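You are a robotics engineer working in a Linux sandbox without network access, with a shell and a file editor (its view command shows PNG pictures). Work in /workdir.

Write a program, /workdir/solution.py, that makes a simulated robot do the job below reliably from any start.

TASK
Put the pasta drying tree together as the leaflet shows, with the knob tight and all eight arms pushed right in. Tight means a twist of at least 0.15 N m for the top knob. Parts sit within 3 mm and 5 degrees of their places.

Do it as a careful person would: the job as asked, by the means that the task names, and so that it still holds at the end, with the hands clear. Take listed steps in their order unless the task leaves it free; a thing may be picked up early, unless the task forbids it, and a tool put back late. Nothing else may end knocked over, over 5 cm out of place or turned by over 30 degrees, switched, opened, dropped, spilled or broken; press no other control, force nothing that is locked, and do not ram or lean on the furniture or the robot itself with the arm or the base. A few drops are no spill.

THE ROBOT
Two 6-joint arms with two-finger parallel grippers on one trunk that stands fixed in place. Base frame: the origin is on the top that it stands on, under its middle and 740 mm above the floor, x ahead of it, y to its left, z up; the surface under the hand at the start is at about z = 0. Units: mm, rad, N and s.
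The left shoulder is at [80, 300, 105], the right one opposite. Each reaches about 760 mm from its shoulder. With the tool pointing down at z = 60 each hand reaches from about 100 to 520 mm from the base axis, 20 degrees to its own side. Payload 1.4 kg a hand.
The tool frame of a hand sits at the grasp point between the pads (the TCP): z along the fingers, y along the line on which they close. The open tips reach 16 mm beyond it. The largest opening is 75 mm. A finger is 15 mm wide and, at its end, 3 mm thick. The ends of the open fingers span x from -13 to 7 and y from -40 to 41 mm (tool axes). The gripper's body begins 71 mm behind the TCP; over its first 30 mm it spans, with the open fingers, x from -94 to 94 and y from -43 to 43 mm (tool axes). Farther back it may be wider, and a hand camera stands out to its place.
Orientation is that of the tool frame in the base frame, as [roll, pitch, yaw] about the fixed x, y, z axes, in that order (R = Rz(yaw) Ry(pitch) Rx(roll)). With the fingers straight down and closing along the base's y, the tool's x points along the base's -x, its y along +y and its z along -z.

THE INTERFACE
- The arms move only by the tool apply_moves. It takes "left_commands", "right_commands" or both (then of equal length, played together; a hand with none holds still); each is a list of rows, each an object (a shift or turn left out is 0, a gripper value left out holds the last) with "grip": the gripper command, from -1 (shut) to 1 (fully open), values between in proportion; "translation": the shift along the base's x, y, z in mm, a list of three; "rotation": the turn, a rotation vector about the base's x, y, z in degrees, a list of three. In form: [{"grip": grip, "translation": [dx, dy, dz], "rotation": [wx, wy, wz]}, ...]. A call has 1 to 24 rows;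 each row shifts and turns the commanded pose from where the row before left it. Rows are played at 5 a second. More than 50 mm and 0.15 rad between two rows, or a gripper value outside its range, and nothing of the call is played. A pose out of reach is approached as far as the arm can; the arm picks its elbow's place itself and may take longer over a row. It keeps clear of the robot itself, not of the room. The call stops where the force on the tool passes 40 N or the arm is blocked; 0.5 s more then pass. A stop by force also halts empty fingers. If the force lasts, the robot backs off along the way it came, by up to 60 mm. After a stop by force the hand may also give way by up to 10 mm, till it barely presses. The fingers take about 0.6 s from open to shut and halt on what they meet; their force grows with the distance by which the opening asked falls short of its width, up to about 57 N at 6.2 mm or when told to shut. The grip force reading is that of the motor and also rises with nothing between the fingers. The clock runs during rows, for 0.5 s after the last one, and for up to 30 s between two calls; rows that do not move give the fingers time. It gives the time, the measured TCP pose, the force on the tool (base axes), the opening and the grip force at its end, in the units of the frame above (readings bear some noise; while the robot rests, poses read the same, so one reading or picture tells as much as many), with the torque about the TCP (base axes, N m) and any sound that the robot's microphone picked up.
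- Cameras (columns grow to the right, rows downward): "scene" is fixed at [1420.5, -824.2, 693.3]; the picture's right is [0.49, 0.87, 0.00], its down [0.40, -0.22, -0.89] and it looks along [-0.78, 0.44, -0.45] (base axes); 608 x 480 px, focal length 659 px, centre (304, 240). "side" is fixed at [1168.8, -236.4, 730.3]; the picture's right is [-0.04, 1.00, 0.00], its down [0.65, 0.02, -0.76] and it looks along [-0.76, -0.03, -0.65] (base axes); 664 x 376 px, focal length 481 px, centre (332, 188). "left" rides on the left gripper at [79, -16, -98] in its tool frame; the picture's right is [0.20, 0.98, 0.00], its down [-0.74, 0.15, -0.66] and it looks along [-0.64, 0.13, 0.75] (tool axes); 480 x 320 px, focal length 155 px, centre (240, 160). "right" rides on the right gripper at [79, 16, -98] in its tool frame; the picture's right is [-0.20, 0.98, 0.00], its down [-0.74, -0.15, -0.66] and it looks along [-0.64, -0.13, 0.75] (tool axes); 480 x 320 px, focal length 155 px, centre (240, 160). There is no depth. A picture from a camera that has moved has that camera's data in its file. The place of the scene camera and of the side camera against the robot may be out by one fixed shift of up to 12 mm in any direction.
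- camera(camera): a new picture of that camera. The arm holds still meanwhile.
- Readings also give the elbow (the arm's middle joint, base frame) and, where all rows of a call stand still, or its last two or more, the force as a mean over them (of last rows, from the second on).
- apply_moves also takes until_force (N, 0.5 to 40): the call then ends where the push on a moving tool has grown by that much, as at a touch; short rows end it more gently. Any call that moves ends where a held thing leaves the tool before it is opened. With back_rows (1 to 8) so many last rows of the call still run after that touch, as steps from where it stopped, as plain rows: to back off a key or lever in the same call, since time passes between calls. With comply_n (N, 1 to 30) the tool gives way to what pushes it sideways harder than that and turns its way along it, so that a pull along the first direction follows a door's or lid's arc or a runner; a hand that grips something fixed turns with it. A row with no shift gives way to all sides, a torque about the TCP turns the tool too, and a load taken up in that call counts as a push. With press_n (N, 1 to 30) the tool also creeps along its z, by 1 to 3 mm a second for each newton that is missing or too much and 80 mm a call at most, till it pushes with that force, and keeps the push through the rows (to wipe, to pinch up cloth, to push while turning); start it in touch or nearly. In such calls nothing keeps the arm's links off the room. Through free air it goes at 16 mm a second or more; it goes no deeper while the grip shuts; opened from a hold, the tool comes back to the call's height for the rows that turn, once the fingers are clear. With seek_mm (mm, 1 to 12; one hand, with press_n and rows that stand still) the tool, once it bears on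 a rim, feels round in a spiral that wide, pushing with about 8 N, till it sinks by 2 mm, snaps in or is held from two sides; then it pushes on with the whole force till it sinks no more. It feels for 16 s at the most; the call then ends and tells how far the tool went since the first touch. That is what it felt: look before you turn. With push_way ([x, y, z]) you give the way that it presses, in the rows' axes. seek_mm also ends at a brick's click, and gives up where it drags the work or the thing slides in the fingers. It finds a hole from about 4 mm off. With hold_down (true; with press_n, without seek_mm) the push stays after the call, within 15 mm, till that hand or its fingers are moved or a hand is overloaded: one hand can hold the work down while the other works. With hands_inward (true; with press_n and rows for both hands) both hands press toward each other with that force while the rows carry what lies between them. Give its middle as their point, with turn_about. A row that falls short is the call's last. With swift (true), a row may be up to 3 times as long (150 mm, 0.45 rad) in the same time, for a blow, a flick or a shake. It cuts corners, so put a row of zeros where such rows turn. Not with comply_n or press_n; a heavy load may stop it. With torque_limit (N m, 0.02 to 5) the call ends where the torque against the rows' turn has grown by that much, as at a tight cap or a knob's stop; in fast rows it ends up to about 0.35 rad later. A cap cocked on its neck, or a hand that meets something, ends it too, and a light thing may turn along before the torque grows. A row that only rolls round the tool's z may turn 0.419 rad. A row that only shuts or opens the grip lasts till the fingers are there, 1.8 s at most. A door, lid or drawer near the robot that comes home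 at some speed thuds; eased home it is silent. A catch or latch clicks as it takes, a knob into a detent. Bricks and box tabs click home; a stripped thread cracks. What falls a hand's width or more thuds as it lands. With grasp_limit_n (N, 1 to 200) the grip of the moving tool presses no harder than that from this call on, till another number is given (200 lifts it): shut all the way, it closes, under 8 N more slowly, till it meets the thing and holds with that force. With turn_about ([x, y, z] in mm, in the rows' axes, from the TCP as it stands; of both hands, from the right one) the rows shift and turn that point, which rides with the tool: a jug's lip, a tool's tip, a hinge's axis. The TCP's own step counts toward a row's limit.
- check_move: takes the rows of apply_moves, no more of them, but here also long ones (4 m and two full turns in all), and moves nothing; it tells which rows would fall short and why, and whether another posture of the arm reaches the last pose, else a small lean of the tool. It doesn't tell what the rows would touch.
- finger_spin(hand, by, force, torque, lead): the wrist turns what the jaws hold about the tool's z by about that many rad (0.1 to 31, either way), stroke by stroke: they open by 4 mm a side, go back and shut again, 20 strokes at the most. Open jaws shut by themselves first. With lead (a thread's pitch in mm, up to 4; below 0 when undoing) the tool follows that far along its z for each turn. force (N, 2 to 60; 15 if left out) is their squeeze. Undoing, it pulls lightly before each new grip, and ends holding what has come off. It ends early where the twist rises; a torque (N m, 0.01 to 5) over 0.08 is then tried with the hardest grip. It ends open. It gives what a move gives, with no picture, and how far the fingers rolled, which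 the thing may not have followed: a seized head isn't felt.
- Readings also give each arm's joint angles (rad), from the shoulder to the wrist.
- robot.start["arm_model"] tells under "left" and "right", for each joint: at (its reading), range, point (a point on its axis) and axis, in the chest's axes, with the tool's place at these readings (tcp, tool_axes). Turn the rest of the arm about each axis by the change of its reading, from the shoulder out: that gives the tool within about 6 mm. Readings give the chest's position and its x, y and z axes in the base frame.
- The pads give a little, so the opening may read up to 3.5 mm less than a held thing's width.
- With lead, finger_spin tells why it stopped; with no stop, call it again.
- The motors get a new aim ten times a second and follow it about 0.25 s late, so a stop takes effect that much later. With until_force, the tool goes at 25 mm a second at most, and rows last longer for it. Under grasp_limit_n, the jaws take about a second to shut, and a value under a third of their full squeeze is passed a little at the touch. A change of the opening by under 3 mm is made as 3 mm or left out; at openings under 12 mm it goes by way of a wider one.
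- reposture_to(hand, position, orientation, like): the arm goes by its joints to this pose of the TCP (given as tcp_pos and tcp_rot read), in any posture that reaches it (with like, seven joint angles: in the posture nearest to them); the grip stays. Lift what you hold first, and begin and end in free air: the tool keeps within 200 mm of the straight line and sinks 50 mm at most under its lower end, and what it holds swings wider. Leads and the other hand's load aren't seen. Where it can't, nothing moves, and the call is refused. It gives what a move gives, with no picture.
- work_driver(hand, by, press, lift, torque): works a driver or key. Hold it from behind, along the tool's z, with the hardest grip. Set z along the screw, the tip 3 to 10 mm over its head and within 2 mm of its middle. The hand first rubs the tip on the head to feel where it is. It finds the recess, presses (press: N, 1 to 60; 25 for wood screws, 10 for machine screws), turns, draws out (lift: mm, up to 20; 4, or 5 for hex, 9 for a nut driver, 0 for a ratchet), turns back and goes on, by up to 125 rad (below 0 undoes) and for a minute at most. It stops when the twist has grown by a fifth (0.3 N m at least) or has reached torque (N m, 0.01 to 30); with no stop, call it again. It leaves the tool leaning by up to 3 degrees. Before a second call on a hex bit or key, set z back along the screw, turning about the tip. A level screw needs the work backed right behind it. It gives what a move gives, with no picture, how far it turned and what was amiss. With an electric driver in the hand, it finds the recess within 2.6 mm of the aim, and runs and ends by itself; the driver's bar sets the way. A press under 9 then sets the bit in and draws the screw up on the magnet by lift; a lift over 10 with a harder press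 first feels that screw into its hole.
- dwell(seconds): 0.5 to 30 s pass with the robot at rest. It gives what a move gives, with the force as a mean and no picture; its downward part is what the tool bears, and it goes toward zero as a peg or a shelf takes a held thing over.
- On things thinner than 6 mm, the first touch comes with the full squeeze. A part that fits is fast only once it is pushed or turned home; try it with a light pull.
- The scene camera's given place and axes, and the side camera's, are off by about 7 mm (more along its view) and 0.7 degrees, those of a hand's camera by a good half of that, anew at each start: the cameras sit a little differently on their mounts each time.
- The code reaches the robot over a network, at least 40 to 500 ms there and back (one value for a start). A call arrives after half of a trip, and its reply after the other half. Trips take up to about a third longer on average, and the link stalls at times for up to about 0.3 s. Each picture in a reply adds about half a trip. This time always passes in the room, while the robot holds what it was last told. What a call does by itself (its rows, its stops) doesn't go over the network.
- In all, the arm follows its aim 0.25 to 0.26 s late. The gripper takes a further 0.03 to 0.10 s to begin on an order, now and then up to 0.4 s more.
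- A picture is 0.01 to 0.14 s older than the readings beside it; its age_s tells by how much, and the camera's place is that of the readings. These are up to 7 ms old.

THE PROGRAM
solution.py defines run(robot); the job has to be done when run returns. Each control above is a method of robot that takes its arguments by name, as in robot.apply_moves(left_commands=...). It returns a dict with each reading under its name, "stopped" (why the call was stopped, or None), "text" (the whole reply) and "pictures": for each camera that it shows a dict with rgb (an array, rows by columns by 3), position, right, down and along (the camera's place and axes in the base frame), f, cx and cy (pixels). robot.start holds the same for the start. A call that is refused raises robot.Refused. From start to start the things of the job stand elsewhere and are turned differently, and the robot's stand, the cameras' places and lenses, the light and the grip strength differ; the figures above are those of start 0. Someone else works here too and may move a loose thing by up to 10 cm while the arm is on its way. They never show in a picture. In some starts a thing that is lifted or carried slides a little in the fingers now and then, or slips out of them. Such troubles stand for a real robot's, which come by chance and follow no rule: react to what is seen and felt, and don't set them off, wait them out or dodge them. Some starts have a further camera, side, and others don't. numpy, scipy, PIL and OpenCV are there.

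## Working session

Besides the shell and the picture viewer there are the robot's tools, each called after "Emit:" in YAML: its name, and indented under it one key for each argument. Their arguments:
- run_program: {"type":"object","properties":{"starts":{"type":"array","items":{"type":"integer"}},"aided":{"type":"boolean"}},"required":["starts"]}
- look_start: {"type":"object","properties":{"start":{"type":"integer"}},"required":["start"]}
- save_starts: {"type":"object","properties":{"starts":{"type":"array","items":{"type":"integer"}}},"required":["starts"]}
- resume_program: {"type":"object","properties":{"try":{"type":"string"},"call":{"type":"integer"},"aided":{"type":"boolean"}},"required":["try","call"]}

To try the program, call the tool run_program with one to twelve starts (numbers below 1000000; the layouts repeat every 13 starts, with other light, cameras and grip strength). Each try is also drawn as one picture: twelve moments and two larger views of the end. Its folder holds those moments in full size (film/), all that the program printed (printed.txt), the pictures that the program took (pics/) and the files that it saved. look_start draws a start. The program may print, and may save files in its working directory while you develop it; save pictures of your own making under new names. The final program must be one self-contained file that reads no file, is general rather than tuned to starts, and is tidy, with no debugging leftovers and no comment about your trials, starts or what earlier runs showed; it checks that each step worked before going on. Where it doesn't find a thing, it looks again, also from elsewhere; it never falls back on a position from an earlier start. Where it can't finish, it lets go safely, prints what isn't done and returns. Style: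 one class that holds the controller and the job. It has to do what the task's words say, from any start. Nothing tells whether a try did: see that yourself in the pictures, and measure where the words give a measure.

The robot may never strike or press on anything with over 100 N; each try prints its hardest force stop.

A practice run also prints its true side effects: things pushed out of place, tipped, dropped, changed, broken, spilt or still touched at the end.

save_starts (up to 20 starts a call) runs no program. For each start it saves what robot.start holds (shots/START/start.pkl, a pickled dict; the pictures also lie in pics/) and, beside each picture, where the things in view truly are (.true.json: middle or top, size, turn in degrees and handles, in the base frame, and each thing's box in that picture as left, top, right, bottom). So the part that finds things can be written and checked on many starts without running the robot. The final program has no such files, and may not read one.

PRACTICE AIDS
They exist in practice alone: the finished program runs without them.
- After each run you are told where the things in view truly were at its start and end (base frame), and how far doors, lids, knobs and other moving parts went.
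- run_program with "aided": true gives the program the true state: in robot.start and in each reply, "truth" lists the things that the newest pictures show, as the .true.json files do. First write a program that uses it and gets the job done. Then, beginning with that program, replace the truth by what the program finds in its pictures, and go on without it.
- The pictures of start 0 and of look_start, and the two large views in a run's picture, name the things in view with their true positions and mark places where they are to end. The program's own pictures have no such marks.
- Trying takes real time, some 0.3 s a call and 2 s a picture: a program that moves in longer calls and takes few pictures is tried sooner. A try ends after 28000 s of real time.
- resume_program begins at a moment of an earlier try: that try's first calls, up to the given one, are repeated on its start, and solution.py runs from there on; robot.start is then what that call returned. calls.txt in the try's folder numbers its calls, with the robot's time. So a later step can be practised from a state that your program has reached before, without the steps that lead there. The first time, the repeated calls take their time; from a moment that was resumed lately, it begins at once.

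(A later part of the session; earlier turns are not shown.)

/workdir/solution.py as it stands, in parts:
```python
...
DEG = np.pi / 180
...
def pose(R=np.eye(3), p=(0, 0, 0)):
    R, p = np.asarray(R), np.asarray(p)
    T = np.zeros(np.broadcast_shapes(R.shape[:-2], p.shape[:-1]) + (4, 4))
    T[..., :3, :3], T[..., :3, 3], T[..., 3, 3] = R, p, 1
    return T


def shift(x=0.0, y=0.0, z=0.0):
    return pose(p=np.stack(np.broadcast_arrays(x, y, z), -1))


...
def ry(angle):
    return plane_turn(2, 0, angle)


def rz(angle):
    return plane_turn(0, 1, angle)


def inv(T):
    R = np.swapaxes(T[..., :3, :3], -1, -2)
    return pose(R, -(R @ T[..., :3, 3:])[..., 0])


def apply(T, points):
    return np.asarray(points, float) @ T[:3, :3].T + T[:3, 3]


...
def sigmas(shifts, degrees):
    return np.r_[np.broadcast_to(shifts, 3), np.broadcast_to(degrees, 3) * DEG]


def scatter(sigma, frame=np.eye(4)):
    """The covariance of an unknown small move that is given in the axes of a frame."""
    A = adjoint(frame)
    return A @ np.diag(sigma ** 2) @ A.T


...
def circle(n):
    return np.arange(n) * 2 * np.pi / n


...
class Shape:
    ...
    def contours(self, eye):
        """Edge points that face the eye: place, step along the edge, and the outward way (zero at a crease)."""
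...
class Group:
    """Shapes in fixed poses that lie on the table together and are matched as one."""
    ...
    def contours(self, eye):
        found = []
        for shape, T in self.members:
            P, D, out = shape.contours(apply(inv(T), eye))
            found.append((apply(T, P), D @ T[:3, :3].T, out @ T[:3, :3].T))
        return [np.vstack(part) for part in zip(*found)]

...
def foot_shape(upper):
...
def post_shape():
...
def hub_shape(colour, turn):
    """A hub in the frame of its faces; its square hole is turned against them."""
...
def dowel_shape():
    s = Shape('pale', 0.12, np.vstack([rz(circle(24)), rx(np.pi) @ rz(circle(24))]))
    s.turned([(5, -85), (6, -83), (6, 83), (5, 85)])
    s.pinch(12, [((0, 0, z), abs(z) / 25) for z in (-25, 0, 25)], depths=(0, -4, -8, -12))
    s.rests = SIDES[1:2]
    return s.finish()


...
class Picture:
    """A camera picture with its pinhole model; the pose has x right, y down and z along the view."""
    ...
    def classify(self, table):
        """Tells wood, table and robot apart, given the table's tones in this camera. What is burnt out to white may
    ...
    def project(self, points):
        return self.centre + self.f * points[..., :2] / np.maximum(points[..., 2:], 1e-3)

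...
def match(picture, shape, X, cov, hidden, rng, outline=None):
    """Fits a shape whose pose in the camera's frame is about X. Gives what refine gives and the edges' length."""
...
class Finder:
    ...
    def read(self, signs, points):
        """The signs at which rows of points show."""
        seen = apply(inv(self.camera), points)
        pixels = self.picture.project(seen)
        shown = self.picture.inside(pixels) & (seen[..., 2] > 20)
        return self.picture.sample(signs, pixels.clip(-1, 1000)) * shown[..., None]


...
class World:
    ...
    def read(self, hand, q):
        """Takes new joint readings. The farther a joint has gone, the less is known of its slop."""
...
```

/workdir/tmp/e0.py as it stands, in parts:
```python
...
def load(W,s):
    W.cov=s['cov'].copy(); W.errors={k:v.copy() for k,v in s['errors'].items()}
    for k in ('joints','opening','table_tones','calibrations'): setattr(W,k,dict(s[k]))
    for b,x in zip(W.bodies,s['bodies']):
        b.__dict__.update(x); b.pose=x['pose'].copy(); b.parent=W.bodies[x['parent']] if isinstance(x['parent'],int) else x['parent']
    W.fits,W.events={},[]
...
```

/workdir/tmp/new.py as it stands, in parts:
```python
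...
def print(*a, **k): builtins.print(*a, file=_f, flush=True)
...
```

View /workdir/tmp/m113.png

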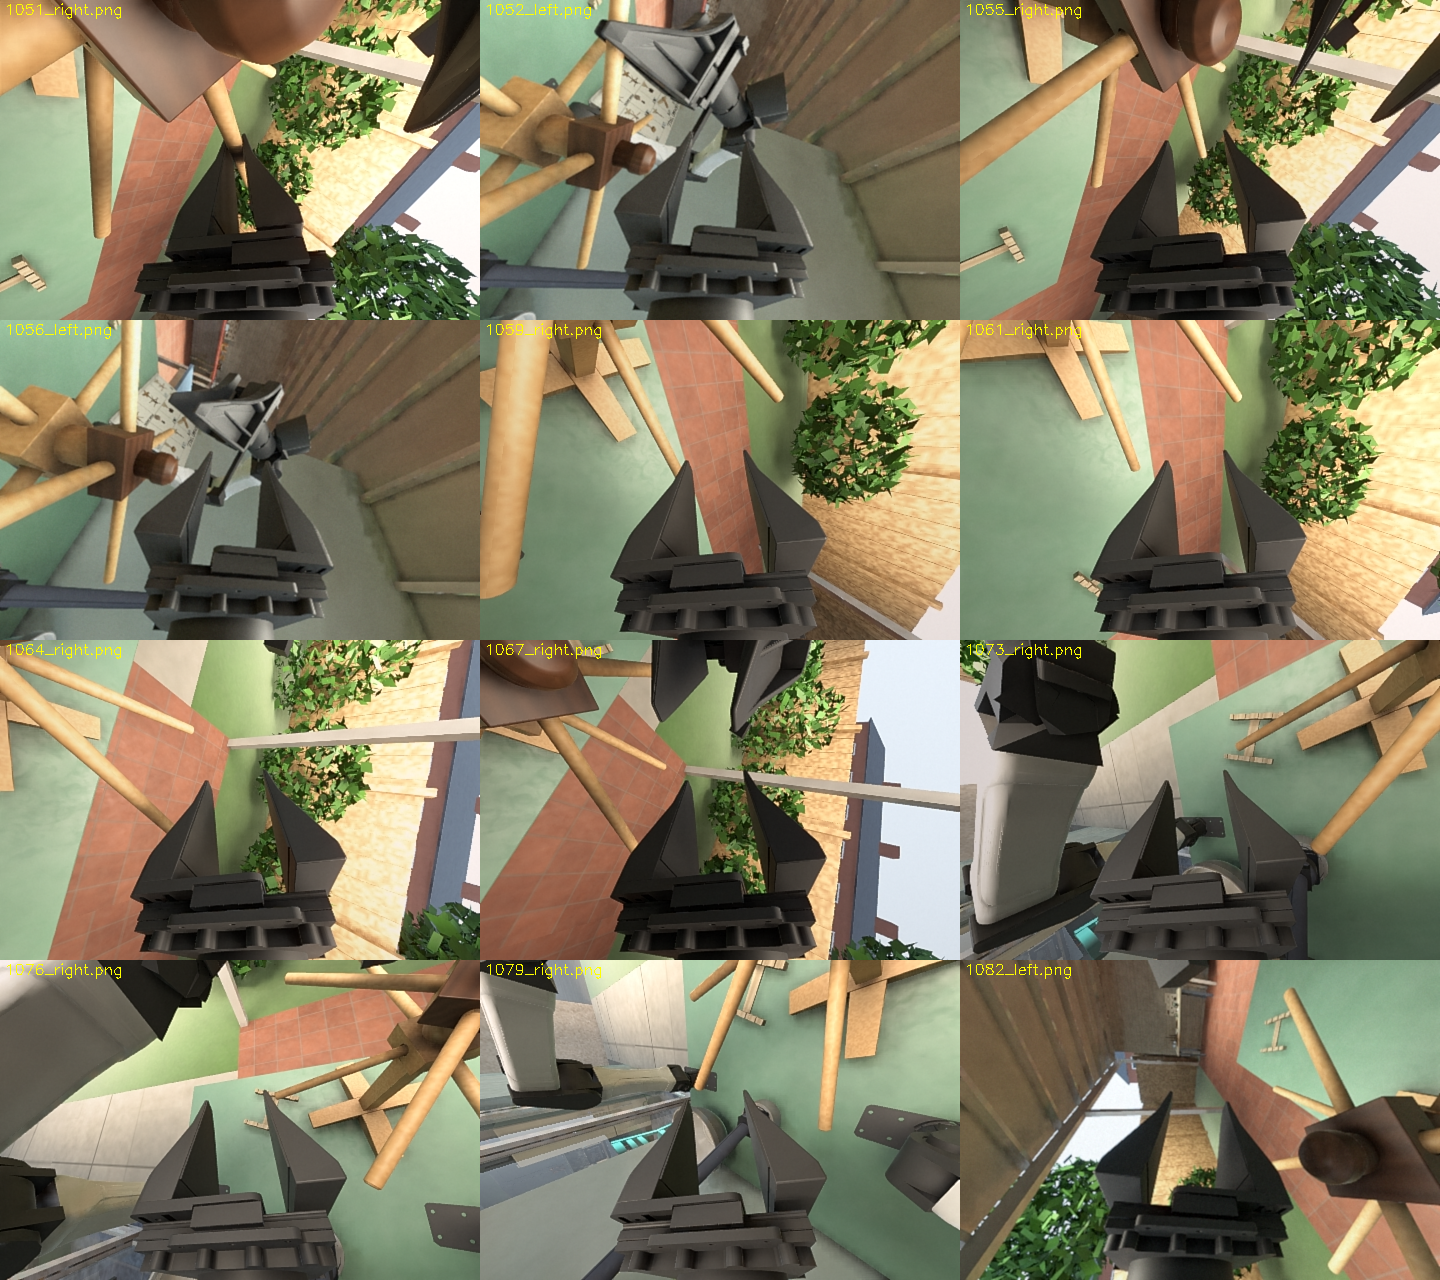

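```bash
cd /workdir && cat > tmp/v4.py <<'E'
import json, cv2, numpy as np
exec(open('/workdir/bak/solution_048_final.py').read())
c=shift(291,-136,0)
dw=dowel_shape()
def arm(p):
    v=np.array(p,float)-[291,-136,p[2]]; return pose(p=p)@rz(np.arctan2(v[1],v[0]))@ry(np.pi/2+3*DEG)
mem=[(foot_shape(False),c@rz(-167*DEG)),(foot_shape(True),c@rz(103*DEG)),(post_shape(),c@shift(z=2)@rz(-77*DEG)),
     (hub_shape('pale',0),c@shift(z=210)@rz(-78*DEG))]
mem+=[(dw,arm(p)) for p in [(209,-83,275),(196,-155,219),(346,-55,275),(386,-116,219)]]
G=Group(mem); rng=np.random.default_rng(0); out=[]
for n in ('1073_right','1076_right'):
    j=json.load(open(f'runs/048_start113/pics/{n}.json')); im=cv2.imread(f'runs/048_start113/pics/{n}.png')
    j['rgb']=im[...,::-1]; j.setdefault('f',j.get('focal')); P=Picture(j)
    P.classify(np.median(P.tones[(P.tones[...,0]<-0.2)&(P.tones[...,2]>4.5)],0))
    best=None
    for k in range(6):
        X=inv(P.pose); f=match(P,G,X,scatter(sigmas(6,3),P.pose),lambda p:np.zeros(len(p),bool),rng)
        if f and (best is None or f[1]>best[1]): best=f
    X=best[0]; print(n,'share %.2f'%best[1])
    T=c@shift(z=223)@rz(102*DEG)@shift(21)@ry(np.pi/2+3*DEG)@shift(z=76)
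    f=match(P,dw,X@T,scatter(sigmas((0.5,0.5,0.1),(2,2,0.1)),shift(z=-76)),lambda p:np.zeros(len(p),bool),rng)
    D=f[0]; print(' dowel share %.2f'%f[1],'middle',(inv(X)@D)[:3,3].round(1))
    big=cv2.resize(im,None,fx=8,fy=8,interpolation=cv2.INTER_CUBIC)
    for q in P.project(apply(X,G.contours(inv(X)[:3,3])[0])): cv2.circle(big,tuple(np.int32(8*q+4)),1,(255,0,0),-1)
    for s,col in ((0,(0,0,255)),(5,(255,0,255))):
        for q in P.project(apply(D@shift(z=85+s),[(5*np.cos(a),5*np.sin(a),0) for a in circle(30)])): cv2.circle(big,tuple(np.int32(8*q+4)),1,col,-1)
    u,v=np.int32(8*P.project(apply(D,[0,0,85.]))); out.append(big[max(v-500,0):max(v-500,0)+700,max(u-200,0):max(u-200,0)+700])
cv2.imwrite('tmp/m113b.png',np.hstack(out))
E
timeout 90 python3 tmp/v4.py; md5sum solution.py runs/048_start113/solution.py
```

```text
1073_right share 0.82
 dowel share 0.98 middle [268.4 -41.7 219.6]
1076_right share 0.84
 dowel share 0.83 middle [269.  -41.7 217.2]
7c2c3e1a32176cf4052c9e60d95a87fa  solution.py
7c2c3e1a32176cf4052c9e60d95a87fa  runs/048_start113/solution.py
```

View /workdir/tmp/m113b.png

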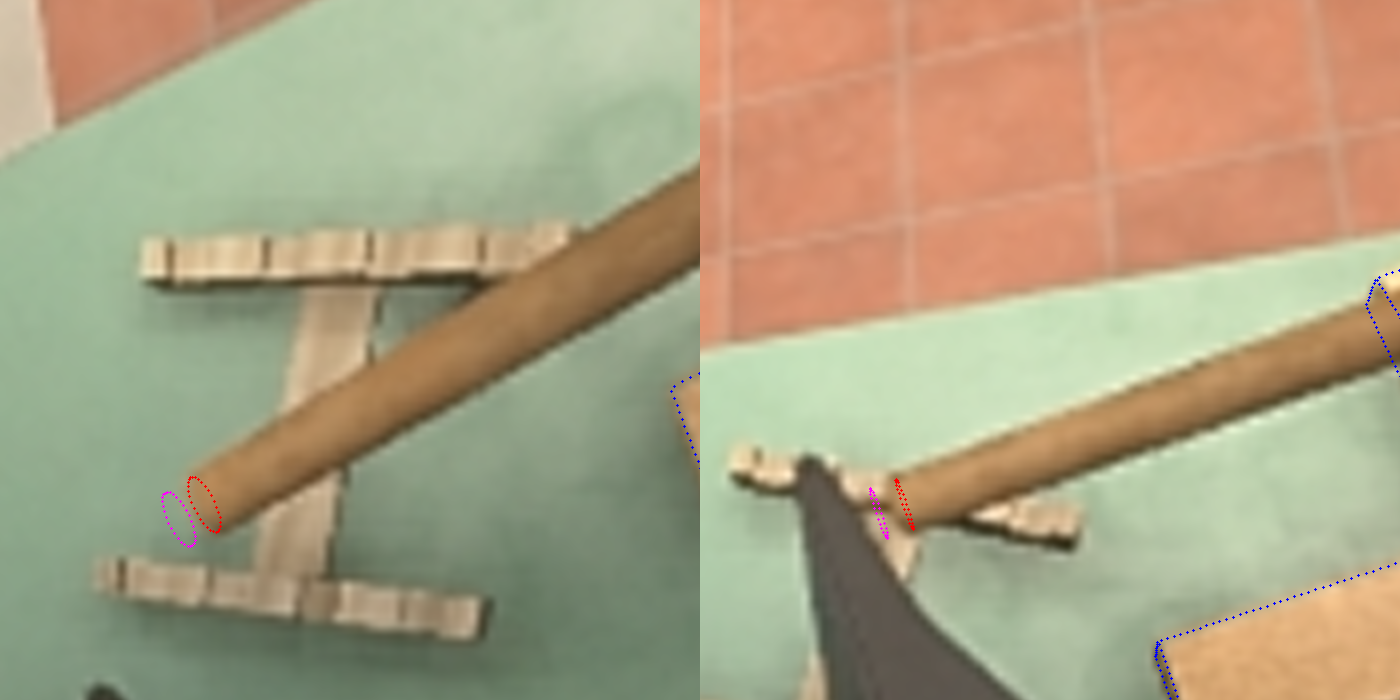

